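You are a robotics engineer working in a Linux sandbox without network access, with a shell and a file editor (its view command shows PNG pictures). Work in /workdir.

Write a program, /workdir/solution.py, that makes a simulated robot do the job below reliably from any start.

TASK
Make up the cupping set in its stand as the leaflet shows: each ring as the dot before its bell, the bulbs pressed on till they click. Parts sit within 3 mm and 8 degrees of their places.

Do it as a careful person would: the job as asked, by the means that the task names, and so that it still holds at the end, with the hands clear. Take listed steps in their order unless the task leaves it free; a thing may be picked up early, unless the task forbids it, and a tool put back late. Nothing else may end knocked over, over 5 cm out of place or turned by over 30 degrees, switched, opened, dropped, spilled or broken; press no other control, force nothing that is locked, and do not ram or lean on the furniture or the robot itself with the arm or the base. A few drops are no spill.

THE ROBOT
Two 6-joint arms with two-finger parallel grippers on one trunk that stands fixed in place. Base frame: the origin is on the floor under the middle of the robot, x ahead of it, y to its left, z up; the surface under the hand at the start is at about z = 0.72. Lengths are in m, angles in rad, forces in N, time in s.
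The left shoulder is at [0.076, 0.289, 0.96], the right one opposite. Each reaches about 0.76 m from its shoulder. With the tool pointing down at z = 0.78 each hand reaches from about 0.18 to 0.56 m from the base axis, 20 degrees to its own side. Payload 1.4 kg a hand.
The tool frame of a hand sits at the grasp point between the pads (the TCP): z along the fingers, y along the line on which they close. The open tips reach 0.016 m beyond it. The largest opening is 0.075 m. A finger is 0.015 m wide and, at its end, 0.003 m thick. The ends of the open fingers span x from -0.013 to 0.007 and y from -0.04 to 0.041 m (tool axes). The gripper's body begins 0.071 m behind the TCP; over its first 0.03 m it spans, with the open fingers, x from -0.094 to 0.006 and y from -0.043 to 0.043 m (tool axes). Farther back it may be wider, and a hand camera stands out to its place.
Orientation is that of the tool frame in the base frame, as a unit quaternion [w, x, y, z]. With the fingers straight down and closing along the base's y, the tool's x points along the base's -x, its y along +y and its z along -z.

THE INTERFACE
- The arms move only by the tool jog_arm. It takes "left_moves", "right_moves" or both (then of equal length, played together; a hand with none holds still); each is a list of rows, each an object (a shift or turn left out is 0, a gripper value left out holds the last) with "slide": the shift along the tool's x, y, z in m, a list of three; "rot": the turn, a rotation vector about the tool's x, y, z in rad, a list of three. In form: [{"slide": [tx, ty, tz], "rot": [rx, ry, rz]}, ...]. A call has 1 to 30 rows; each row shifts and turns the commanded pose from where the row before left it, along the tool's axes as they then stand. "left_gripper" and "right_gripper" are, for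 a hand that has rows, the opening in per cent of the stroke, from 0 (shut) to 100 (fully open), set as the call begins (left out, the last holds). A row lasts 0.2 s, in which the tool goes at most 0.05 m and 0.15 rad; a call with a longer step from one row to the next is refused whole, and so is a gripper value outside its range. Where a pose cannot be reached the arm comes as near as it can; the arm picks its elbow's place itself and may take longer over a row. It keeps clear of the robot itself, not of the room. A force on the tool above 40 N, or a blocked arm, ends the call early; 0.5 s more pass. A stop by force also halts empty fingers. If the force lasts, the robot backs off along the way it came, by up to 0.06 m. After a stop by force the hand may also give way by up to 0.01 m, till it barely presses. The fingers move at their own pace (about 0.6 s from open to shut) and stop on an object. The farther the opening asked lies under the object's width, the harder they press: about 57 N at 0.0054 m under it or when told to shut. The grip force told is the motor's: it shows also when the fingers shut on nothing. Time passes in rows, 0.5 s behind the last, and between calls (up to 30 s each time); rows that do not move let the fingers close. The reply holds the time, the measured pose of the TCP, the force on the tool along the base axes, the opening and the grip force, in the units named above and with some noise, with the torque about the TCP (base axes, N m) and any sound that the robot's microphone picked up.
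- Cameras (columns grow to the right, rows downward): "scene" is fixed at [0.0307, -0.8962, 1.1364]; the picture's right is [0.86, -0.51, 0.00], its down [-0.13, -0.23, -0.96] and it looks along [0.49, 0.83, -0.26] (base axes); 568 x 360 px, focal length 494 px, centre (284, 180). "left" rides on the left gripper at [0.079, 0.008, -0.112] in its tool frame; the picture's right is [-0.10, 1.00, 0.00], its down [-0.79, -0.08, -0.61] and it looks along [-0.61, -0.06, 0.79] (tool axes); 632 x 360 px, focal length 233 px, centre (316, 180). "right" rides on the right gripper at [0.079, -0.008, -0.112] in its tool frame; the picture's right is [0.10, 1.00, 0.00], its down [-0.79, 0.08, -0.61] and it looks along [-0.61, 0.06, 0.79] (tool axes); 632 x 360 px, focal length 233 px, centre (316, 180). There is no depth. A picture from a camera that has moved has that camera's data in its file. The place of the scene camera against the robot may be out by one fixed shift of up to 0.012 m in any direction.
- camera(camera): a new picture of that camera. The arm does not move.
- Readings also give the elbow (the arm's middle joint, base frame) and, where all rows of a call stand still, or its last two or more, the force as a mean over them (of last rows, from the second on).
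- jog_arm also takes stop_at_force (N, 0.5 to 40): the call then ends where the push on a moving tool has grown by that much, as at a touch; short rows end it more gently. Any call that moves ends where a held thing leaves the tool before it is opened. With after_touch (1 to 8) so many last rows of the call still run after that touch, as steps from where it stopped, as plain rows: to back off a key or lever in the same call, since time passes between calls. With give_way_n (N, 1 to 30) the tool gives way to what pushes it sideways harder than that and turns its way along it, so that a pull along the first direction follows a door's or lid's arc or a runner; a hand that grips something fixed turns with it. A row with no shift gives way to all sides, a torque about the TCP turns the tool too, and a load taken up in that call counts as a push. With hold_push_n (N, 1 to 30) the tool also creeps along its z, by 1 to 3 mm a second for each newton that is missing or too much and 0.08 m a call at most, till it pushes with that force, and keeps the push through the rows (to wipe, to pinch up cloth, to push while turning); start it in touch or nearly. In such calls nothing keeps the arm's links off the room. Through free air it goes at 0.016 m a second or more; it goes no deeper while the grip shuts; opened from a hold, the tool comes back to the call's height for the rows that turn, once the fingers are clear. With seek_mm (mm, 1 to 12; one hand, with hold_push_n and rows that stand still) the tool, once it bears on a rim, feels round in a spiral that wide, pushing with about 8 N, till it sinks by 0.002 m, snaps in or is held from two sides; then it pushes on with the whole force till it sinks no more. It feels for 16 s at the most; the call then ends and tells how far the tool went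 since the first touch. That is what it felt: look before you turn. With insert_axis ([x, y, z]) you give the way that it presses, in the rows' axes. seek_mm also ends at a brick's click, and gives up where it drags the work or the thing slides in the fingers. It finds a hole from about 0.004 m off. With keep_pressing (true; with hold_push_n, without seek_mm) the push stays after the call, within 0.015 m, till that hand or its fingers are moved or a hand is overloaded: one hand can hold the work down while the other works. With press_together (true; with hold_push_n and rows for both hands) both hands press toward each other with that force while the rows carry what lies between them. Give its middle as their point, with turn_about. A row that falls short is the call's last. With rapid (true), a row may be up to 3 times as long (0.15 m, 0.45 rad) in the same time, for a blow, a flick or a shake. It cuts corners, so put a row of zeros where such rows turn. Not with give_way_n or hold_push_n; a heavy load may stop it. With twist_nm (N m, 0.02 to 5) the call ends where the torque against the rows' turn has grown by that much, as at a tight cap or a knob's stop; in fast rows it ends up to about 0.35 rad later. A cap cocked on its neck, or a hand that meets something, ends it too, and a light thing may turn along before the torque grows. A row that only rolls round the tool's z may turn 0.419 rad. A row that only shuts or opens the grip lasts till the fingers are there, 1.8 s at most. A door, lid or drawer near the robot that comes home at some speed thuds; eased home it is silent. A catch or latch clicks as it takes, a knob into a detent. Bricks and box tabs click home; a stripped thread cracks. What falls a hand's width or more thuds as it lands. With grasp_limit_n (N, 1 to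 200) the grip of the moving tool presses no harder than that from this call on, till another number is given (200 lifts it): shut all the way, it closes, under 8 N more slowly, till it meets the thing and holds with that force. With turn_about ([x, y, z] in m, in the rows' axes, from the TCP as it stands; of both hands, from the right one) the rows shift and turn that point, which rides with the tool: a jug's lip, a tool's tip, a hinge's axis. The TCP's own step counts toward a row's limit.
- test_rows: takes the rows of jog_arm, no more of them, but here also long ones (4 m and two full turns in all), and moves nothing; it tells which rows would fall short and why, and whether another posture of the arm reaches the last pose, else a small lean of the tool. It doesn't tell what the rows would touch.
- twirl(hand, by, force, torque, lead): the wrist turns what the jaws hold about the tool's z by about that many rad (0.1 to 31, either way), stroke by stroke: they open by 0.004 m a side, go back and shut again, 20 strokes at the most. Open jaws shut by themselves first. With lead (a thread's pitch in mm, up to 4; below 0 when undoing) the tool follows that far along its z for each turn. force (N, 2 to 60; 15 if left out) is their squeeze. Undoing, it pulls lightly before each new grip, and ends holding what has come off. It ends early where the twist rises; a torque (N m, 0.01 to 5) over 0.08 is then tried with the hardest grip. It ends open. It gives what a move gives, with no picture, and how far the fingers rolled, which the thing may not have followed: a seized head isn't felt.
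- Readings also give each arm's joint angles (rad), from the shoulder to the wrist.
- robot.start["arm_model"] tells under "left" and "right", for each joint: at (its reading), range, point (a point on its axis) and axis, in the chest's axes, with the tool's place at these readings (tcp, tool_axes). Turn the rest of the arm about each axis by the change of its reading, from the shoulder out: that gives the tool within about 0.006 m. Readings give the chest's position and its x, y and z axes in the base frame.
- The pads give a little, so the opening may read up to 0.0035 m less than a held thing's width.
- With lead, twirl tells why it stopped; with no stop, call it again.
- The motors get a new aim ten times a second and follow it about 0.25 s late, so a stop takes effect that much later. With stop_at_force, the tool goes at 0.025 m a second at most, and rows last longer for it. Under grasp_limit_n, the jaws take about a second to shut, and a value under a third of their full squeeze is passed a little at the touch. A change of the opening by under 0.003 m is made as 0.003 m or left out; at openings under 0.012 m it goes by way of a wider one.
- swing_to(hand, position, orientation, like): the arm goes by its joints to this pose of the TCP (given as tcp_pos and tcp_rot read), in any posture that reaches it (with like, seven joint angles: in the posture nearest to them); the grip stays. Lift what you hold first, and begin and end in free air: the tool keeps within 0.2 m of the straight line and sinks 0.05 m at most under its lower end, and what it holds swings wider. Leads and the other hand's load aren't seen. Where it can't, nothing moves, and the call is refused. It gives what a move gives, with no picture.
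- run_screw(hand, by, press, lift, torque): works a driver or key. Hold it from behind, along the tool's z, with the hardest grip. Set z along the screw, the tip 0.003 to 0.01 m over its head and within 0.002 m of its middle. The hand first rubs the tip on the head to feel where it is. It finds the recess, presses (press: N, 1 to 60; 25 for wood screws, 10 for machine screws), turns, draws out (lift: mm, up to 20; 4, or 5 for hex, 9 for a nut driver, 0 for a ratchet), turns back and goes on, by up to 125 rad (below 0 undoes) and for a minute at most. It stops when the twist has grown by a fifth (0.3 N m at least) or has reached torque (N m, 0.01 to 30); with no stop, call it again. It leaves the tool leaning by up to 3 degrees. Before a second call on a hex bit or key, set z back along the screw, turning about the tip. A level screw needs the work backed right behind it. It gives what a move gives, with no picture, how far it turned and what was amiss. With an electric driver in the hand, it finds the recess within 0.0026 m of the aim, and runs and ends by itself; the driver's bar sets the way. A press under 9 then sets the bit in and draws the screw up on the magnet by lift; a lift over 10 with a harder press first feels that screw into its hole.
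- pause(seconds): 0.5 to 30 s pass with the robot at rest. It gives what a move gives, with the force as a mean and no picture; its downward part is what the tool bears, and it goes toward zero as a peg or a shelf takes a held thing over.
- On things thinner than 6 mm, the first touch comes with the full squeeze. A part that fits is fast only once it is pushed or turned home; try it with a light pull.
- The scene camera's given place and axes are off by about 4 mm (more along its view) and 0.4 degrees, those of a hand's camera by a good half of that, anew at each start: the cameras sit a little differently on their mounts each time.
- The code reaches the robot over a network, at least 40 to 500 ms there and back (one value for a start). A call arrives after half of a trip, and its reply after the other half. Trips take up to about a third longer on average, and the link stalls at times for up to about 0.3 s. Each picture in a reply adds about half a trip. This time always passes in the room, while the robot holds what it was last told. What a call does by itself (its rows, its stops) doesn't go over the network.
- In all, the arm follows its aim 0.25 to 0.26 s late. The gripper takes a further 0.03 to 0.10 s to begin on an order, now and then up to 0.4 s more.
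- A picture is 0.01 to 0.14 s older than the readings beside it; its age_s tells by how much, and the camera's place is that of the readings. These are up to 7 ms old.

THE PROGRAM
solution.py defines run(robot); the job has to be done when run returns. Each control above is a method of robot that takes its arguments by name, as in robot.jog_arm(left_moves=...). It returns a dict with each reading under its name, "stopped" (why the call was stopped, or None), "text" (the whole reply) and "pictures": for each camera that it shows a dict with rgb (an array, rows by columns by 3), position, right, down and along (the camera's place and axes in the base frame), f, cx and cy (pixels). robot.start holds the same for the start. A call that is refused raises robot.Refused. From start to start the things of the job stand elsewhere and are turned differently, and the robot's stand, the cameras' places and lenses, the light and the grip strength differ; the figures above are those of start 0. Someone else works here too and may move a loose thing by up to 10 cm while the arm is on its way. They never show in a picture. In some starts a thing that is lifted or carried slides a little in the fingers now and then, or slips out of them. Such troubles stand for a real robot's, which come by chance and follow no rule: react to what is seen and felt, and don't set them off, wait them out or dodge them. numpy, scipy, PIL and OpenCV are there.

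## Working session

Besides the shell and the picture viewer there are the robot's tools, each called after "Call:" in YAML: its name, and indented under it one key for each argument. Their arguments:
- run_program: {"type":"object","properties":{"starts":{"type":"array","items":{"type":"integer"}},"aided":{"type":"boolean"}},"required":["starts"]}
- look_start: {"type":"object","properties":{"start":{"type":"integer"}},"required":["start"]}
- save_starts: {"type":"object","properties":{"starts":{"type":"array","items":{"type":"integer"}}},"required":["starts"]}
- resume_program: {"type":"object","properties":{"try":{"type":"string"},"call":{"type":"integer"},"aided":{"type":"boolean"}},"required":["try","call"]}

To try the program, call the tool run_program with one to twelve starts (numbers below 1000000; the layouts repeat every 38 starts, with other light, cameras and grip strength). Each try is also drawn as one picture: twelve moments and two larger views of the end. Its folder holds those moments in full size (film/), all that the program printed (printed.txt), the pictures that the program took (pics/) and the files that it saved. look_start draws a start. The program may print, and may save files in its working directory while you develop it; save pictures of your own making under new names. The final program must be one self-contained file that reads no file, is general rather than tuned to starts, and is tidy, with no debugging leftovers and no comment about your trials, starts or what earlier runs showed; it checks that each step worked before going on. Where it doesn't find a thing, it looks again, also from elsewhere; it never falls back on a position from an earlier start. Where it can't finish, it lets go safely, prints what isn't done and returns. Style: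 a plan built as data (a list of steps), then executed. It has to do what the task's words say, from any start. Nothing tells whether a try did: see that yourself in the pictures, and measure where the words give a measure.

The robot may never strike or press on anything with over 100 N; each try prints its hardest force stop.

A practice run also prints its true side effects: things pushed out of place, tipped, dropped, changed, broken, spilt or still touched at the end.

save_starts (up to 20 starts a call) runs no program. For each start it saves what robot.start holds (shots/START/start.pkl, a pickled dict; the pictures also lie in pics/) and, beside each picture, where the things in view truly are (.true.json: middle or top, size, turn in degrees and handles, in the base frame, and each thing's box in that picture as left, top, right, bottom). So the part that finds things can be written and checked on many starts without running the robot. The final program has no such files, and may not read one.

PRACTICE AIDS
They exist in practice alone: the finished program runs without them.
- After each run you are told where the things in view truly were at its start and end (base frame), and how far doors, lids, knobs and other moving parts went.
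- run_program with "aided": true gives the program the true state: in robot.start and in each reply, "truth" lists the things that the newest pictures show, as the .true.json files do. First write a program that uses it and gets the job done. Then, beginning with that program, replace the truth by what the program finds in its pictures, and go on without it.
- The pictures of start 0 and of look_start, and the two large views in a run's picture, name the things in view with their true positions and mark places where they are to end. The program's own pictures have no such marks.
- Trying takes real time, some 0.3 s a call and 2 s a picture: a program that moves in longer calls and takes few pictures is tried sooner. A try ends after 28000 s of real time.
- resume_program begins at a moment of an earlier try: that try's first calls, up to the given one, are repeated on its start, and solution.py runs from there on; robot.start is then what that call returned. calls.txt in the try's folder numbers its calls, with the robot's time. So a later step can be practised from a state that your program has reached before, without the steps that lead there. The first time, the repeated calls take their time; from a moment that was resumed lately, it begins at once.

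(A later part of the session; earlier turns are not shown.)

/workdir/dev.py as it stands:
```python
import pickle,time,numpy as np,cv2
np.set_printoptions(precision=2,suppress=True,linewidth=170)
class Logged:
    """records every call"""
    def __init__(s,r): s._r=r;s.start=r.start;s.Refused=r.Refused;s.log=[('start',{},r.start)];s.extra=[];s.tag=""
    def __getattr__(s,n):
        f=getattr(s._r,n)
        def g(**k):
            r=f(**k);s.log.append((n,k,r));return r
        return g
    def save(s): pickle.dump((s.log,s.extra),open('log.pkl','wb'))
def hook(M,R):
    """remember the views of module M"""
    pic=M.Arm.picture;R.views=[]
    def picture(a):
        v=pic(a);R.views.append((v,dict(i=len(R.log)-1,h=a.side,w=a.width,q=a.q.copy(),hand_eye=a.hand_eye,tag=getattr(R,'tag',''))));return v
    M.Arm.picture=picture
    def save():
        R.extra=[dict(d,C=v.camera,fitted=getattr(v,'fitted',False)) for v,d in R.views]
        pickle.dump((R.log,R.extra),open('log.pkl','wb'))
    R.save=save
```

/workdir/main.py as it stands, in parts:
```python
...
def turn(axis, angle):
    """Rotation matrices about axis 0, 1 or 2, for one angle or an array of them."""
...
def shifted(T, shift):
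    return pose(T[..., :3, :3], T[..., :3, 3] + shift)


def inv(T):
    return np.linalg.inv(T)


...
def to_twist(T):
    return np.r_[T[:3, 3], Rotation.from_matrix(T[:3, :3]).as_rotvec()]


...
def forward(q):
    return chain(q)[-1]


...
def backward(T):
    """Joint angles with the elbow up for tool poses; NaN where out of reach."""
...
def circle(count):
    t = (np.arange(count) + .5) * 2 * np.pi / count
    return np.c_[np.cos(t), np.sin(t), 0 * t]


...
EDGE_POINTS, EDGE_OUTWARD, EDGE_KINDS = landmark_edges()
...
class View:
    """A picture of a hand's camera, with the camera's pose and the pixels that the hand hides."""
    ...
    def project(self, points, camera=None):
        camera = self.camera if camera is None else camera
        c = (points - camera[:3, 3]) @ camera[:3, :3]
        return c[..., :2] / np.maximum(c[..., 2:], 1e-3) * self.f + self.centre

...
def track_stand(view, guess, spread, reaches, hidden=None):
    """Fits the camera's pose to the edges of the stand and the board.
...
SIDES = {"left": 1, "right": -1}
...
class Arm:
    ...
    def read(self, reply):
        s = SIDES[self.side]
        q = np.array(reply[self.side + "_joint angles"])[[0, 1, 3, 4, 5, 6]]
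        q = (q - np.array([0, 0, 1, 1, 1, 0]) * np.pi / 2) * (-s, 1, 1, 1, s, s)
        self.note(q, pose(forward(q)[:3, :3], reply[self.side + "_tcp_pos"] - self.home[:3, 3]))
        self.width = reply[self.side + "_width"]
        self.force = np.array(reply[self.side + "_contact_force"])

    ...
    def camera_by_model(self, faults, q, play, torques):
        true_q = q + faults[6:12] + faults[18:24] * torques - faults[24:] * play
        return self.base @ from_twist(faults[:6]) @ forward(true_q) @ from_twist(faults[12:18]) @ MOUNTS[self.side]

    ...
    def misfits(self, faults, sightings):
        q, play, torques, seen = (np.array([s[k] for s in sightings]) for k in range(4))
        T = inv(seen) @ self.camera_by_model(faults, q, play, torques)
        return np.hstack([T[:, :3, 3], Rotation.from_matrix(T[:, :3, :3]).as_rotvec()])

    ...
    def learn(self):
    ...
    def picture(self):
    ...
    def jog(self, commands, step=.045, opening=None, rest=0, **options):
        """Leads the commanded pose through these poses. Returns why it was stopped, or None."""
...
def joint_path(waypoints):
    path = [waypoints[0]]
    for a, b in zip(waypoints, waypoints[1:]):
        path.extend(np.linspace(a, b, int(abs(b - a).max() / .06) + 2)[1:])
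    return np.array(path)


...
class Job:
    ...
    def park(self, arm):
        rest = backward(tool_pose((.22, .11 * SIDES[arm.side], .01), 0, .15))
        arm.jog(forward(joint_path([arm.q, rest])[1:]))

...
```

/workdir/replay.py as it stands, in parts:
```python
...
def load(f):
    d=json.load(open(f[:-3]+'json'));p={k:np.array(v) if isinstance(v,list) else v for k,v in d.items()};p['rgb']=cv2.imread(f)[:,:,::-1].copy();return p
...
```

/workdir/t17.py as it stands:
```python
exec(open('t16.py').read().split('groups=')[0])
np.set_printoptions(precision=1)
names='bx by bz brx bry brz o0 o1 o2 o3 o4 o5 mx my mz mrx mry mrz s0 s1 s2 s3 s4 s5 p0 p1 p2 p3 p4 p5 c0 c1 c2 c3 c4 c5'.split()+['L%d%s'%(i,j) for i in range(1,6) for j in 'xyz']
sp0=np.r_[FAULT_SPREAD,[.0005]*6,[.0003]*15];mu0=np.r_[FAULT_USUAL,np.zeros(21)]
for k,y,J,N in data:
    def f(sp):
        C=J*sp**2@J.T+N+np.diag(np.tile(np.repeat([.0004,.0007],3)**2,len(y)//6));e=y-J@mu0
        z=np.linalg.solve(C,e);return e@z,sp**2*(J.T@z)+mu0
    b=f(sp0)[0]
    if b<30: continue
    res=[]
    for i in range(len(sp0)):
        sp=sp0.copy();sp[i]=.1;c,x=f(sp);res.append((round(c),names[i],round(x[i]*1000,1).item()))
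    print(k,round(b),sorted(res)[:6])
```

```bash
cd /workdir; python3 - <<'E'
from sim import *
D={}
for s,h in((13,'left'),(24,'right')): D[s,h]=pickle.load(open(f'runs/009_start{s}/arms.pkl','rb'))[0,h]
pickle.dump(D,open('tmp/arms2.pkl','wb'))
np.set_printoptions(precision=1)
for k,a in D.items():
    S=a.sightings;m=a.misfits(a.faults,S);W=np.array([s[4] for s in S]);n=np.einsum('ni,nij,nj->n',m,W,m);print(k,a.faults*1000)
    for i in range(len(S)):
        if n[i]>8 or i<7: print(i,(S[i][0]*57.3).round(),S[i][1].round(),m[i]*1000,n[i].round())
    print(len(S),np.median(n))
E
cat > t17b.py <<'E'
import sys;sys.argv=['','tmp/arms2.pkl']
exec(open('t17.py').read().replace('b<30','0'))
E
OMP_NUM_THREADS=1 python3 t17b.py
```

```text
(13, 'left') [ 12.4   2.8  -4.4   3.9 -17.4 -18.7  -0.   12.9 -18.5  76.5   3.3  16.5   0.6  -2.3   3.1   0.1  -2.9   0.1   0.    0.8   0.5   7.3  19.7   0.    2.1  -0.    0.2  -0.1
   0.4   0.1]
0 [-33.  12.   4. -37.   8.  21.] [-0.  1. -1. -1.  1.  1.] [ 0.  -0.  -0.  -0.2 -0.3  0.4] 0.0
1 [-32.  59. -57. -16. -12. -48.] [ 1.  1. -1.  1. -1. -0.] [ 4.9  1.  -0.3 -0.2  0.4  3.2] 122.0
2 [-44.  37. -17. -22.  -1.   1.] [-0. -1.  0. -1.  1.  1.] [-1.4  0.2  0.2  1.3 -1.  -0.3] 10.0
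3 [-19.  23.   5. -30.  -0. -26.] [ 1. -1.  0.  0.  0. -1.] [  3.8  -0.2   0.8   0.6 -12.8  -4. ] 4.0
4 [-20.  56. -50. -16.  13.  65.] [-1.  1. -1.  1.  1.  1.] [-4.3  3.1  3.4 -3.9  3.2  0.8] 148.0
5 [ -8.  40. -20. -49. -19. -36.] [ 1. -0.  0. -0. -1. -0.] [ 0.  -0.5 -0.4  0.   0.1 -0.6] 2.0
6 [-34.  49. -35. -47.  10.  18.] [-1.  1. -0.  0.  1.  1.] [ 0.4  0.4  0.   2.3 -1.   0.7] 3.0
7 [-35.  46. -36. -37.  -1.   0.] [-1.  0.  0. -1.  1.  1.] [-0.4 -0.6 -0.2  0.7  2.8 -1.2] 8.0
10 [ -8.  54. -46. -20. -30. -76.] [ 1.  1. -1.  0. -1. -0.] [ 1.5  0.6 -0.4  1.4  1.4  3.9] 28.0
15 [-14.  57. -51. -28. -26. -55.] [ 1.  1. -1.  1. -0.  0.] [ 2.9  1.7  0.7 -0.8  1.6  5.8] 86.0
19 [-18.  47. -32. -36. -27. -55.] [ 1.  1. -1.  1. -1. -1.] [-0.4 -0.5 -0.1  0.7 -0.7 -2.8] 8.0
23 [-30.  50. -40. -15.  -7. -76.] [ 1.  0. -1.  1. -1. -1.] [-0.1 -0.7 -0.4 -1.4 -4.3 -2.4] 14.0
26 [-41.  55. -48. -36.  19.  37.] [-1.  1. -1.  1.  1.  1.] [ 0.2  1.   0.3  4.  -1.2  1.5] 8.0
31 [-22.  39. -21. -25. -15. -81.] [ 1.  1. -1.  1. -1. -1.] [-0.3 -1.2 -0.1 -1.4 -3.3 -2.8] 18.0
33 3.7659638128450834
(24, 'right') [ 26.5 -27.7  -3.9   3.8 -11.2 106.7   0.    7.6 -19.5  69.7 -55.3 -96.1  -1.3   3.6  -0.9  -6.8  -0.8   0.1   0.    0.8   0.5   7.7  24.5   0.    2.   -0.1   0.1   0.1
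   0.8   0.5]
0 [ 33.  12.   3. -37.  -8. -20.] [ 1.  1. -1. -0. -0. -0.] [-0.1 -0.1 -0.5 -0.3 -0.7  0.4] 1.0
1 [ 57.  41. -22. -38. -26. -58.] [ 1.  0. -0. -1. -0. -0.] [ 0.2 -0.7 -0.  -1.1 -0.5  1. ] 3.0
2 [ 47.  41. -23. -20.   3.  -0.] [-1. -1.  1. -1.  1.  1.] [ 0.9  0.   0.   1.2 -0.7  1.4] 4.0
3 [ 22.  26.   1. -29.   3.  27.] [-1. -1.  1. -1. -0.  1.] [-3.7  2.6  0.4  6.4 14.1  2.2] 8.0
4 [ 21.  54. -45. -21.  -9. -48.] [-1.  1. -1.  0. -1. -1.] [ 0.3  0.5  2.4  1.3 -2.4 -1. ] 17.0
5 [ 13.  60. -60. -23.  15.  36.] [-1.  0.  0. -1.  1.  1.] [-4.5  2.9  1.8 -4.8  1.4 -2.5] 156.0
6 [ 36.  57. -49. -40.  -9. -16.] [ 1. -1.  1. -1. -0. -1.] [-0.9  0.7 -0.1  2.6  1.2 -1.1] 7.0
14 [ 47.  64. -62. -28. -18. -35.] [ 1.  1. -1.  1. -1. -1.] [-0.   1.8  1.5 -1.4  0.2 -1.2] 35.0
15 [ 16.  60. -55. -28.  28.  55.] [-1.  0. -1.  1.  1.  1.] [-3.   2.  -0.  -3.  -1.1 -5. ] 80.0
16 [ 39.  21.  13. -67.   0.   0.] [ 1. -1.  0.  0.  0. -1.] [ 0.6  0.3  1.1 -1.4 -0.6 -1.4] 10.0
20 [  7.  52. -41. -34.  28.  56.] [-1. -0.  1. -1. -0.  1.] [-0.  -0.1  0.3 -0.1  4.1  0.1] 11.0
23 [ 32.  57. -53. -10.  10.  77.] [-1. -1.  1. -1.  1.  1.] [-2.  -0.7 -1.6 -2.1  1.5 -0.3] 20.0
32 [ 26.  52. -39. -43.  21.  37.] [-1.  1. -1.  1.  1.  1.] [ 0.1 -0.8 -0.3  0.7  1.2  2.8] 9.0
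33 4.667295440260979
(13, 'left') 546 [(517, 's2', -6.5), (522, 'L1y', 4.1), (522, 'L2y', 4.1), (522, 'L3y', 4.1), (522, 'L4y', 4.1), (532, 'c1', 9.6)]
(24, 'right') 490 [(460, 's2', -6.1), (474, 'c1', 9.6), (478, 'L4z', 3.2), (480, 'L3x', -2.0), (481, 'L1x', -2.9), (482, 'L4x', -2.0)]
```

```bash
cd /workdir; python3 - <<'E'
from sim import *
np.set_printoptions(precision=1)
for s,h in((13,'left'),(24,'right')):
    log,ex=pickle.load(open(f'runs/009_start{s}/log.pkl','rb'))
    E=[e for e in ex if e['h']==h]
    for k,e in enumerate(E[:16]):
        r=log[e['i']-1][2];p=log[e['i']][2]['pictures'][h]
        qr=np.array(r[h+'_joint angles'])[[0,1,3,4,5,6]];sg=SIDES[h];qr=(qr-np.array([0,0,1,1,1,0])*np.pi/2)*(-sg,1,1,1,sg,sg)
        print(k,(e['q']*57.3).round(),'dq',(e['q']-qr)*1000,'moved',(forward(e['q'])[:3,3]+[.06,.3*sg,.96]-r[h+'_tcp_pos'])*1000,p.get('age_s'),len(log[e['i']-1][1][h+'_moves']),r[h+'_contact_force'])
E
```

```text
0 [-33.  12.   4. -37.   8.  21.] dq [ 0.1  0.3 -0.6  0.7 -0.6  1. ] moved [0.1 0.2 0. ] 0.05 18 [1.1, -0.8, 1.5]
1 [-32.  59. -57. -16. -12. -48.] dq [ 0.6  3.6 -5.   3.   0.1  1.3] moved [ 0.2 -0.  -0.1] 0.05 22 [-0.8, 0.1, 0.5]
2 [-44.  37. -17. -22.  -1.   1.] dq [ 1.4  0.4 -1.   0.2 -0.3  0.9] moved [0.4 0.1 0.2] 0.037 17 [2.0, -1.7, 0.4]
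3 [-19.  23.   5. -30.  -0. -26.] dq [ 1.3  0.4 -0.   0.5 -1.   0.8] moved [0.  0.2 0.2] 0.034 10 [1.4, 0.2, -0.4]
4 [-20.  56. -50. -16.  13.  65.] dq [-0.2 -0.4  2.5 -1.2  0.4  0.9] moved [0.1 0.2 0.1] 0.043 29 [-1.4, 1.4, -1.2]
5 [ -8.  40. -20. -49. -19. -36.] dq [1.2 0.3 0.3 0.7 0.1 1.5] moved [-0.   0.5 -0.2] 0.051 2 [2.9, -0.9, 0.5]
6 [-34.  49. -35. -47.  10.  18.] dq [ 0.3 -0.6  1.6 -1.  -0.2  0.9] moved [-0.1  0.1 -0.2] 0.024 18 [0.5, -1.0, 1.0]
7 [-35.  46. -36. -37.  -1.   0.] dq [ 0.3 -0.8 -0.2  0.5 -0.3  1.4] moved [-0.1  0.2 -0. ] 0.045 20 [-2.7, 2.0, -0.3]
8 [-54.  40. -25. -36.  13.  37.] dq [ 0.1  0.5 -0.5  1.9  0.   0.9] moved [ 0.  -0.1  0.1] 0.023 13 [1.9, -3.4, 0.1]
9 [-14.  42. -29. -36. -14. -35.] dq [ 0.1  0.6 -2.3  1.   0.8 -0.1] moved [0.2 0.2 0. ] 0.022 23 [-1.9, -0.1, -0.6]
10 [ -8.  54. -46. -20. -30. -76.] dq [ 0.6  2.9 -6.8  3.   0.6  0.5] moved [ 0.3  0.1 -0. ] 0.029 14 [-2.4, -0.2, 0.3]
11 [-25.  47. -32. -32.   4.  17.] dq [1.2 0.6 0.8 0.3 0.3 2.1] moved [ 0.   0.2 -0.2] 0.048 29 [2.4, -0.8, -0.2]
12 [-42.  52. -42. -44.  10.  18.] dq [ 0.1 -1.2  1.1 -0.5 -0.6  0.1] moved [-0.   0.3 -0.1] 0.049 8 [-2.6, 1.9, -1.5]
13 [-31.  51. -37. -47. -10. -17.] dq [ 0.8 -0.1 -2.1 -0.1 -1.   0.5] moved [ 0.2  0.2 -0.2] 0.037 13 [2.7, -1.9, -0.2]
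14 [-46.  51. -39. -40.  19.  37.] dq [ 0.1 -0.6 -0.3 -0.5  0.9  1.3] moved [0.2 0.2 0.2] 0.027 18 [-1.1, 1.1, -1.7]
15 [-14.  57. -51. -28. -26. -55.] dq [ 0.7  1.6 -5.3  3.   0.9  1.2] moved [ 0.1 -0.   0.3] 0.045 29 [0.7, 0.2, 0.5]
0 [ 33.  12.   3. -37.  -8. -20.] dq [1.8 0.4 0.3 0.3 1.1 1.4] moved [-0.2  0.6  0. ] 0.055 19 [-1.6, -0.5, -2.0]
1 [ 57.  41. -22. -38. -26. -58.] dq [-0.1 -0.3  1.4 -3.3  1.2  1.7] moved [-0.1  0.3  0.1] 0.047 13 [-0.7, -2.2, 0.1]
2 [ 47.  41. -23. -20.   3.  -0.] dq [-0.7 -0.6 -0.8 -1.2  0.3  1.6] moved [-0.2  0.2  0.1] 0.053 19 [-1.1, -0.9, -0.5]
3 [ 22.  26.   1. -29.   3.  27.] dq [-1.  -0.3  0.2 -0.3  1.1  1. ] moved [-0.3  0.1  0.1] 0.034 10 [1.9, 1.3, 0.7]
4 [ 21.  54. -45. -21.  -9. -48.] dq [ 0.4 -0.1 -0.2 -0.9  0.7  0.4] moved [ 0.1  0.6 -0. ] 0.022 24 [-3.1, -1.4, -0.2]
5 [ 13.  60. -60. -23.  15.  36.] dq [-0.1  0.5 -1.2  0.8  1.5  2.3] moved [-0.1  0.1  0. ] 0.031 27 [-2.7, 0.7, -1.4]
6 [ 36.  57. -49. -40.  -9. -16.] dq [ 0.2 -1.3  1.6 -1.9  1.8 -0.5] moved [-0.1  0.2  0.2] 0.024 18 [-2.1, -1.2, -0.9]
7 [ 47.  50. -37. -39. -18. -35.] dq [-1.1 -1.6  2.1 -3.3  2.3  1. ] moved [ 0.3 -0.2 -0. ] 0.022 23 [-4.4, -5.2, -1.4]
8 [ 63.  51. -38. -30. -24. -56.] dq [-0.3 -0.6  1.6 -3.4  1.3  1.7] moved [ 0.1  0.3 -0.4] 0.036 9 [1.4, 1.3, -0.6]
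9 [ 16.  45. -33. -36.  15.  36.] dq [-0.  -0.6  1.7 -0.1  2.1  0.7] moved [-0.1  0.3  0.2] 0.046 29 [2.2, 0.4, 0.6]
10 [ 30.  23.   9. -66.   0.   1.] dq [-0.1 -1.1  1.4 -0.3  1.3  0.9] moved [-0.1 -0.1 -0.1] 0.031 15 [2.3, 0.8, -0.8]
11 [ 29.  56. -49. -22.  -6. -32.] dq [-0.9 -0.6  1.7 -1.9  0.6  1.5] moved [-0.1  0.3 -0.1] 0.038 19 [0.5, 0.0, -1.2]
12 [ 39.  55. -44. -45.   1.   1.] dq [ 0.7 -2.   1.6 -2.4  1.4  1.2] moved [-0.2  0.4  0.2] 0.042 12 [2.3, 1.3, 0.6]
13 [ 33.  58. -51. -41.  11.  18.] dq [-0.5 -1.5  1.  -0.9  1.4 -0.1] moved [-0.1  0.3  0.3] 0.036 8 [-11.8, -6.8, -2.3]
14 [ 47.  64. -62. -28. -18. -35.] dq [-0.2  0.8 -1.2  1.   1.3  0.8] moved [0.  0.7 0.6] 0.042 18 [-7.3, -9.2, -2.1]
15 [ 16.  60. -55. -28.  28.  55.] dq [ 0.8 -1.4  3.1 -0.8  2.7  1.2] moved [ 0.  -0.1  0.1] 0.052 29 [3.8, 0.3, 0.9]
```

```bash
cd /workdir; cat > t13.py <<'E'
from sim import *
D=pickle.load(open('tmp/arms2.pkl','rb'));out=[]
for (s,h),ks in(((13,'left'),(1,15)),((24,'right'),(5,15))):
    log,ex=pickle.load(open(f'runs/009_start{s}/log.pkl','rb'));E=[e for e in ex if e['h']==h];a=D[s,h]
    for k in ks:
        p=log[E[k]['i']][2]['pictures'][h];S=a.sightings[k];v=View(p,S[3])
        o=cv2.resize(p['rgb'][:230,60:570,::-1],None,fx=1.6,fy=1.6,interpolation=cv2.INTER_CUBIC)
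        for C,c in((S[3],(0,0,255)),(a.camera_by_model(a.faults,*S[:3]),(255,0,0))):
            for p in (v.project(EDGE_POINTS,C)-(60,0))*1.6: cv2.circle(o,(int(p[0]),int(p[1])),1,c,-1)
        out.append(o)
cv2.imwrite('tmp/a.png',np.vstack([np.hstack(out[i:i+2]) for i in(0,2)]))
E
rm -f tmp/a.png; python3 t13.py
```

```text
(no output)
```

View /workdir/tmp/a.png

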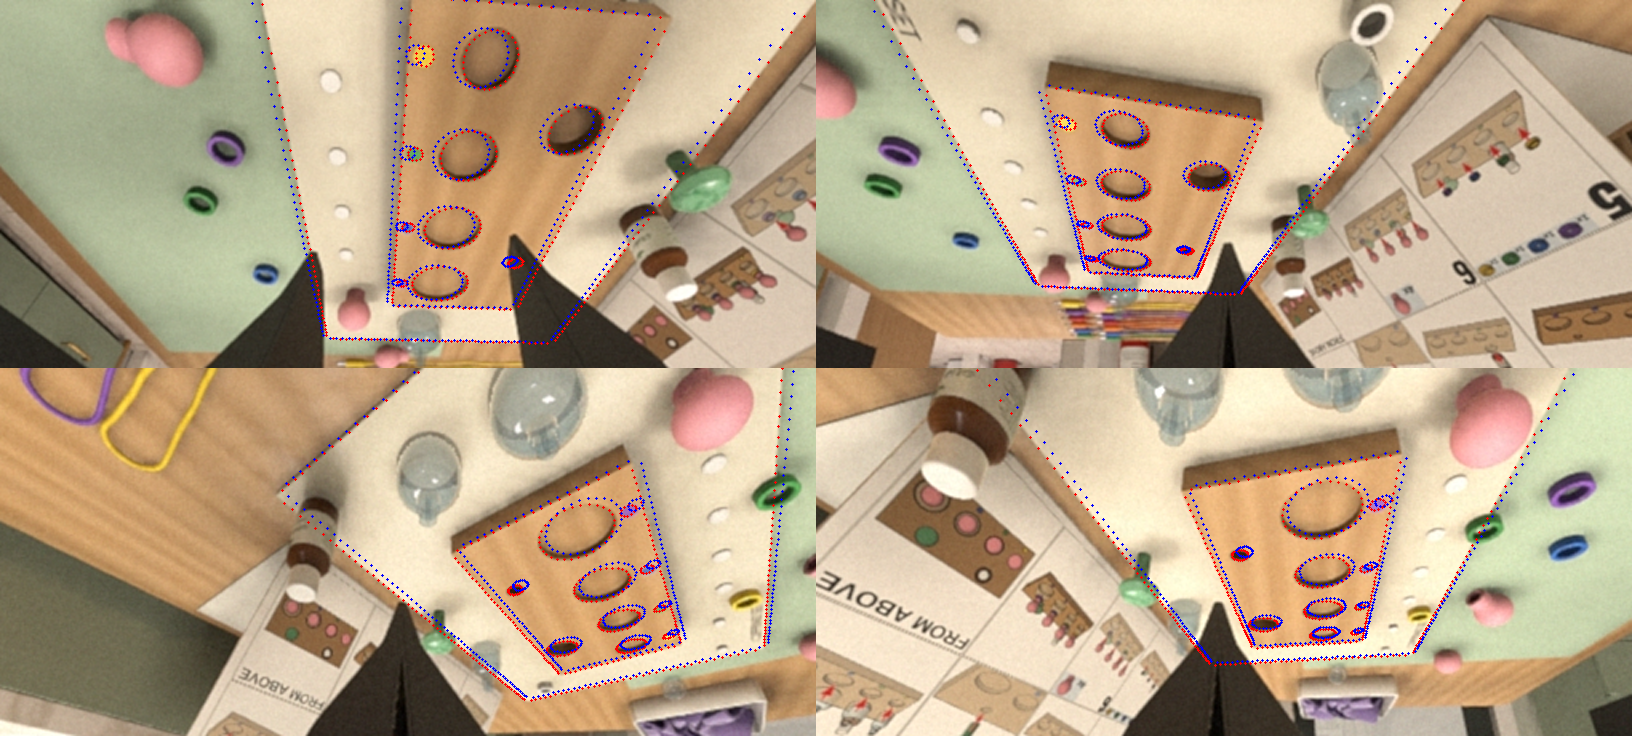

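```bash
cd /workdir; python3 - <<'E'
from sim import *
np.set_printoptions(precision=1)
D=pickle.load(open('tmp/arms2.pkl','rb'))
for k,a in D.items():
    S=list(a.sightings);m=a.misfits(a.faults,S);W=np.array([s[4] for s in S]);n=np.einsum('ni,nij,nj->n',m,W,m)
    a.sightings=[s for s,x in zip(S,n) if x<18];a.learn();a.learn();m=a.misfits(a.faults,S)
    rows=[]
    for i,s in enumerate(S):
        R=turn(2,-s[0][0])@s[3][:3,:3];T=forward(s[0])
        rows.append((T[0,3],'%2d q %s tcp %s d %s rot %s'%(i,(s[0]*57.3).round(),((T[:3,3]+a.home[:3,3])*1000).round(),R@m[i,:3]*1000,R@m[i,3:]*1000)))
    for r in sorted(rows)[-14:]: print(r[1])
    print()
E
```

```text
 7 q [-35.  46. -36. -37.  -1.   0.] tcp [497.  -4. 925.] d [-0.2 -0.3 -0.3] rot [0.7 0.7 2.9]
 1 q [-32.  59. -57. -16. -12. -48.] tcp [500.  17. 902.] d [4.9 2.6 1.3] rot [ 2.3 -3.8 -1.5]
11 q [-25.  47. -32. -32.   4.  17.] tcp [511.  90. 896.] d [0.3 0.  0.3] rot [ 0.3 -0.4  0.1]
26 q [-41.  55. -48. -36.  19.  37.] tcp [513. -50. 911.] d [0.8 0.5 0.9] rot [-1.8  3.2 -1.6]
13 q [-31.  51. -37. -47. -10. -17.] tcp [540. -14. 905.] d [-0.4 -0.3  0.2] rot [-0.2  0.8  1.2]
 6 q [-34.  49. -35. -47.  10.  18.] tcp [541.  -5. 909.] d [0.2 0.4 0.5] rot [-0.3  2.1 -1.2]
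27 q [-20.  47. -32. -37. -26. -55.] tcp [543.  81. 902.] d [-0.  -0.1  0.1] rot [-0.4  0.5  0.2]
 4 q [-20.  56. -50. -16.  13.  65.] tcp [543. 125. 901.] d [6.7 1.9 0.8] rot [ 4.2 -1.2  2.3]
19 q [-18.  47. -32. -36. -27. -55.] tcp [549.  94. 905.] d [-0.   0.2 -0.1] rot [-0.2  1.4  0.3]
 9 q [-14.  42. -29. -36. -14. -35.] tcp [552. 166. 921.] d [-0.4 -0.2 -0.3] rot [-0.3 -0.4  0.4]
10 q [ -8.  54. -46. -20. -30. -76.] tcp [569. 179. 904.] d [2.2 0.3 1.4] rot [ 2.4 -5.9  0.2]
 5 q [ -8.  40. -20. -49. -19. -36.] tcp [576. 201. 904.] d [-0.1  0.4 -0. ] rot [-0.1 -0.4  0. ]
15 q [-14.  57. -51. -28. -26. -55.] tcp [590. 128. 905.] d [3.9 0.1 2. ] rot [ 2.5 -7.3 -0.7]
20 q [ -4.  51. -40. -32. -26. -56.] tcp [597. 219. 908.] d [ 0.9 -0.5  0.6] rot [ 0.4 -2.5 -2.3]

11 q [ 29.  56. -49. -22.  -6. -32.] tcp [511. -45. 897.] d [0.6 0.  0.4] rot [-1.7 -0.5  0.5]
12 q [ 39.  55. -44. -45.   1.   1.] tcp [515.  71. 901.] d [0.3 0.9 0.8] rot [-1.5  1.6 -1.7]
26 q [ 38.  52. -38. -45.  -9. -17.] tcp [518.  40. 899.] d [-0.1 -0.2  0.8] rot [-0.5  1.6 -0. ]
 4 q [ 21.  54. -45. -21.  -9. -48.] tcp [ 531. -110.  896.] d [ 2.  -1.2 -0.7] rot [-0.9  2.  -1.3]
24 q [ 23.  49. -33. -38.  28.  57.] tcp [539. -50. 899.] d [ 0.5 -0.3 -0. ] rot [1.1 0.9 0.7]
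 6 q [ 36.  57. -49. -40.  -9. -16.] tcp [541.  32. 901.] d [ 0.3 -1.   0.8] rot [0.  2.7 1.5]
13 q [ 33.  58. -51. -41.  11.  18.] tcp [546.  43. 908.] d [ 1.5 -0.   0.5] rot [-0.7  0.1 -0.3]
28 q [ 22.  50. -38. -36.  28.  56.] tcp [550. -55. 904.] d [ 0.4 -0.5 -0.4] rot [1.4 1.1 0.3]
19 q [ 21.  50. -37. -36.  28.  56.] tcp [553. -64. 907.] d [ 0.4 -0.4 -0.2] rot [0.7 1.9 0.3]
 9 q [ 16.  45. -33. -36.  15.  36.] tcp [ 555. -137.  913.] d [-0.1  0.1 -0.1] rot [1.3 0.5 1. ]
32 q [ 26.  52. -39. -43.  21.  37.] tcp [557. -22. 906.] d [ 0.1 -0.5 -0.5] rot [2.  1.7 0.1]
15 q [ 16.  60. -55. -28.  28.  55.] tcp [592. -97. 900.] d [ 3.9 -0.8  2.2] rot [ 0.4 -7.2  0.9]
 5 q [ 13.  60. -60. -23.  15.  36.] tcp [ 595. -154.  919.] d [ 6.1 -1.6  2. ] rot [ 2.  -5.7  2.7]
20 q [  7.  52. -41. -34.  28.  56.] tcp [ 601. -188.  907.] d [ 0.9  0.3 -0.1] rot [0.7 0.6 3.7]
```

```bash
cd /workdir; cat > solution.py <<'E'
import sys; sys.path.insert(0,'/workdir')
import main
from main import *
from dev import *
def run(robot):
    R=Logged(robot);hook(main,R)
    try: go(R)
    finally: R.save()
def go(R):
    J=Job(R);a=J.arms[1]
    old=pickle.load(open('/workdir/tmp/arms2.pkl','rb'))[24,'right']
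    for b in J.arms: J.park(b)
    S=old.sightings;m=old.misfits(old.faults,S);n=np.einsum('ni,nij,nj->n',m,np.array([s[4] for s in S]),m)
    old.sightings=[s for s,x in zip(S,n) if x<18];old.learn();old.learn()
    a.base=old.base;a.faults=old.faults;a.doubt=old.doubt
    q5=S[5][0];T=forward(q5);out=np.array([np.cos(q5[0]),np.sin(q5[0]),0]);f=open('out.txt','w')
    def at(q):
        a.jog(forward(joint_path([a.q,q])[1:]),rest=2,opening=0);v=a.picture();g=v.camera
        c,H,fi,ins=track_stand(v,g,np.diag(np.repeat([.005,.01],3)**2),(10,7,5,3,2));m=to_twist(inv(c)@g);Rm=turn(2,-a.q[0])@c[:3,:3]
        print((a.q*57.3).round(1),Rm@m[:3]*1000,Rm@m[3:]*1000,fi,ins,a.force,file=f,flush=True)
    for d in (-40,-30,-20,-15,-10,-5,0,2,0,-5,-10,-15,-20,-30,-40): at(backward(shifted(T,out*d/1000)))
    for k in (1,2,3,4): at(q5+np.array([.15,0,0,0,0,0])*k)
    for k in (0,1,2,3): at(q5+np.array([0,0,0,-.15,0,0])*k)
    for k in (0,1,2,3): at(q5+np.array([0,0,0,0,-.1,-.3])*k)
E
```

```text
(no output)
```

Call:
run_program:
  starts: [24]
  aided: true

```text
start 24: the program ran to its end; ended at 59 s after 56 calls; force stops 0; side effects: none; picture: runs/010_start24/film.png
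truly, at the start (base frame, m): tiny cupping bell middle [0.515, 0.405, 0.734], turned -16.0 degrees; size ring middle [0.43, 0.199, 0.733], turned -132.0 degrees; small cupping bell middle [0.693, 0.142, 0.759], turned 59.0 degrees; size ring middle [0.412, 0.058, 0.733], turned 87.0 degrees; medium cupping bell middle [0.605, -0.11, 0.759], turned -90.0 degrees; size ring middle [0.329, 0.109, 0.725], turned -8.0 degrees; large cupping bell middle [0.528, -0.11, 0.759], turned -90.0 degrees; size ring middle [0.362, 0.036, 0.725], turned -179.0 degrees; glide oil bottle middle [0.703, -0.128, 0.771], turned 16.0 degrees; jade mushroom middle [0.7, 0.044, 0.753], turned 76.0 degrees; suction bulb middle [0.363, 0.19, 0.736], turned 18.0 degrees; suction bulb middle [0.361, 0.351, 0.736], turned 112.0 degrees; suction bulb middle [0.452, -0.055, 0.751], turned -90.0 degrees; suction bulb middle [0.455, -0.204, 0.736], turned -114.0 degrees; green toner plug middle [0.442, -0.447, 0.726], turned 90.0 degrees; blue toner plug middle [0.442, -0.404, 0.726], turned 90.0 degrees
truly, at the end (base frame, m): tiny cupping bell middle [0.515, 0.405, 0.734], turned -16.0 degrees; size ring middle [0.43, 0.199, 0.733], turned -132.0 degrees; small cupping bell middle [0.693, 0.142, 0.759], turned 59.0 degrees; size ring middle [0.412, 0.058, 0.733], turned 87.0 degrees; medium cupping bell middle [0.605, -0.11, 0.759], turned -90.0 degrees; size ring middle [0.329, 0.109, 0.725], turned -8.0 degrees; large cupping bell middle [0.528, -0.11, 0.759], turned -90.0 degrees; size ring middle [0.362, 0.036, 0.725], turned -179.0 degrees; glide oil bottle middle [0.703, -0.128, 0.771], turned 16.0 degrees; jade mushroom middle [0.7, 0.044, 0.753], turned 76.0 degrees; suction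 bulb middle [0.363, 0.19, 0.736], turned 18.0 degrees; suction bulb middle [0.361, 0.351, 0.736], turned 112.0 degrees; suction bulb middle [0.452, -0.055, 0.751], turned -90.0 degrees; suction bulb middle [0.455, -0.204, 0.736], turned -114.0 degrees; yellow toner lead middle [0.643, -0.244, 0.722]; yellow toner plug middle [0.502, -0.256, 0.726], turned 90.0 degrees
```

```bash
cd /workdir; cat runs/010_start24/out.txt
```

```text
[ 13.4  42.8 -30.1 -36.   14.9  35.9] [-0.57 -0.66 -0.58] [ 0.4   0.71 -1.21] 316 405 [-2.7 -0.9 -0.5]
[ 13.3  45.9 -35.5 -33.9  14.9  36. ] [-0.13 -0.68 -0.34] [ 0.99  1.19 -0.43] 318 404 [-2.9 -0.5 -1.6]
[ 13.3  49.4 -41.6 -31.3  14.9  36. ] [ 0.08 -0.52 -0.3 ] [ 0.88  1.41 -0.81] 321 403 [-3.6 -0.5 -0.7]
[ 13.3  51.6 -45.4 -29.5  14.9  36. ] [ 1.36 -0.54  0.09] [ 1.09 -0.21 -0.67] 317 404 [-3.5 -0.6 -0.9]
[ 13.3  53.8 -49.7 -27.4  15.   36.1] [ 2.62 -0.64  0.72] [ 1.32 -2.04  0.85] 312 403 [-3.4 -0.8 -1.5]
[ 13.3  56.4 -54.7 -25.   15.   36.2] [ 4.47 -0.89  1.64] [ 1.85 -3.73  2.63] 310 403 [-2.7 -0.9 -0.3]
[ 13.3  59.6 -60.4 -22.3  15.1  36.3] [ 6.1  -1.01  2.42] [ 1.7  -6.57  3.29] 302 403 [-3.9 -0.8 -0.7]
[ 13.3  61.1 -63.4 -21.1  15.1  36.3] [ 7.05 -1.03  2.69] [ 2.34 -7.5   3.21] 318 403 [-2.6  0.1 -0.3]
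[ 13.3  59.3 -58.4 -23.7  15.   36.2] [ 5.78 -1.01  2.47] [ 1.78 -6.1   2.87] 300 403 [3.7 0.7 0.5]
[ 13.3  56.4 -53.1 -26.1  15.   36.2] [ 3.91 -1.08  1.64] [ 1.58 -3.87  2.17] 308 403 [3.3 0.1 0.2]
[ 13.3  54.  -48.5 -28.2  15.   36.1] [ 2.27 -0.93  1.03] [ 1.38 -2.11  0.49] 307 402 [3.9 0.6 0.5]
[ 13.4  51.9 -44.8 -29.9  14.9  36. ] [ 1.03 -0.81  0.53] [ 0.77 -1.08 -0.33] 309 403 [ 2.5  0.4 -0.1]
[ 13.4  50.  -41.4 -31.4  14.9  36. ] [ 0.05 -0.63  0.01] [1.23 0.58 0.06] 323 403 [-0.3  0.  -1. ]
[ 13.4  46.5 -35.2 -34.   14.9  36. ] [ 0.08 -0.71 -0.12] [ 0.91 -0.26  0.34] 311 402 [3.1 0.5 0.3]
[ 13.4  43.4 -29.8 -36.5  14.9  36. ] [-0.26 -0.83 -0.31] [ 1.15 -0.28 -0.33] 317 401 [3.  1.  1.6]
[ 21.9  59.6 -60.6 -22.3  15.1  36.2] [ 5.41 -1.87  2.18] [ 0.8  -6.54  2.1 ] 283 366 [-2.8 -1.2 -1.2]
[ 30.6  59.6 -60.1 -22.7  15.1  36. ] [ 4.12 -3.56  2.43] [-0.34 -4.67  0.11] 226 324 [-10.6  -5.5  -2.9]
[ 39.2  59.6 -60.9 -22.2  15.1  36. ] [ 3.66 -1.47  2.01] [-2.45 -3.87  1.54] 246 283 [-8.9 -7.6 -2.2]
[ 47.8  59.8 -60.3 -22.7  15.1  35.9] [ 2.4  -1.27  1.78] [-3.54 -2.19 -1.71] 192 222 [2.2 2.  0.9]
[ 13.3  60.6 -62.1 -21.9  15.2  36.1] [ 6.72 -0.08  2.66] [ 1.29 -7.38  4.47] 300 403 [ 0.1 -0.2  0. ]
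[ 13.3  60.7 -62.7 -29.8  15.2  35.9] [6.59 0.   3.01] [ 1.54 -7.59  4.59] 280 383 [-1.3 -0.5  0.2]
[ 13.3  59.7 -60.  -39.9  15.2  35.9] [ 6.83 -0.59  3.51] [ 0.86 -2.02  5.54] 241 324 [-11.1  -3.   -2.2]
[ 13.3  59.8 -60.4 -48.3  15.1  36.1] [ 7.41 -0.31  2.  ] [ 3.86 -4.1   6.65] 154 190 [-2.5 -0.5 -1.1]
[ 13.4  59.5 -60.2 -22.8  15.2  35.9] [ 6.12 -0.99  2.43] [ 1.67 -6.73  3.41] 313 402 [5.7 0.9 0. ]
[ 13.3  61.4 -63.5 -20.7   9.8  19.3] [ 6.79 -1.08  2.57] [ 1.57 -8.65  3.64] 291 382 [-0.6 -0.6  0.9]
[ 13.3  60.3 -61.  -22.3   3.9   1.8] [ 6.75 -1.54  2.79] [ 1.98 -5.5   5.02] 224 271 [ 2.8 -0.3  0.3]
[ 13.3  60.4 -60.8 -22.3  -1.9 -15.4] [ 7.27 -1.4   2.9 ] [ 1.04 -3.79  4.37] 102 132 [ 2.6  0.5 -0.2]
```

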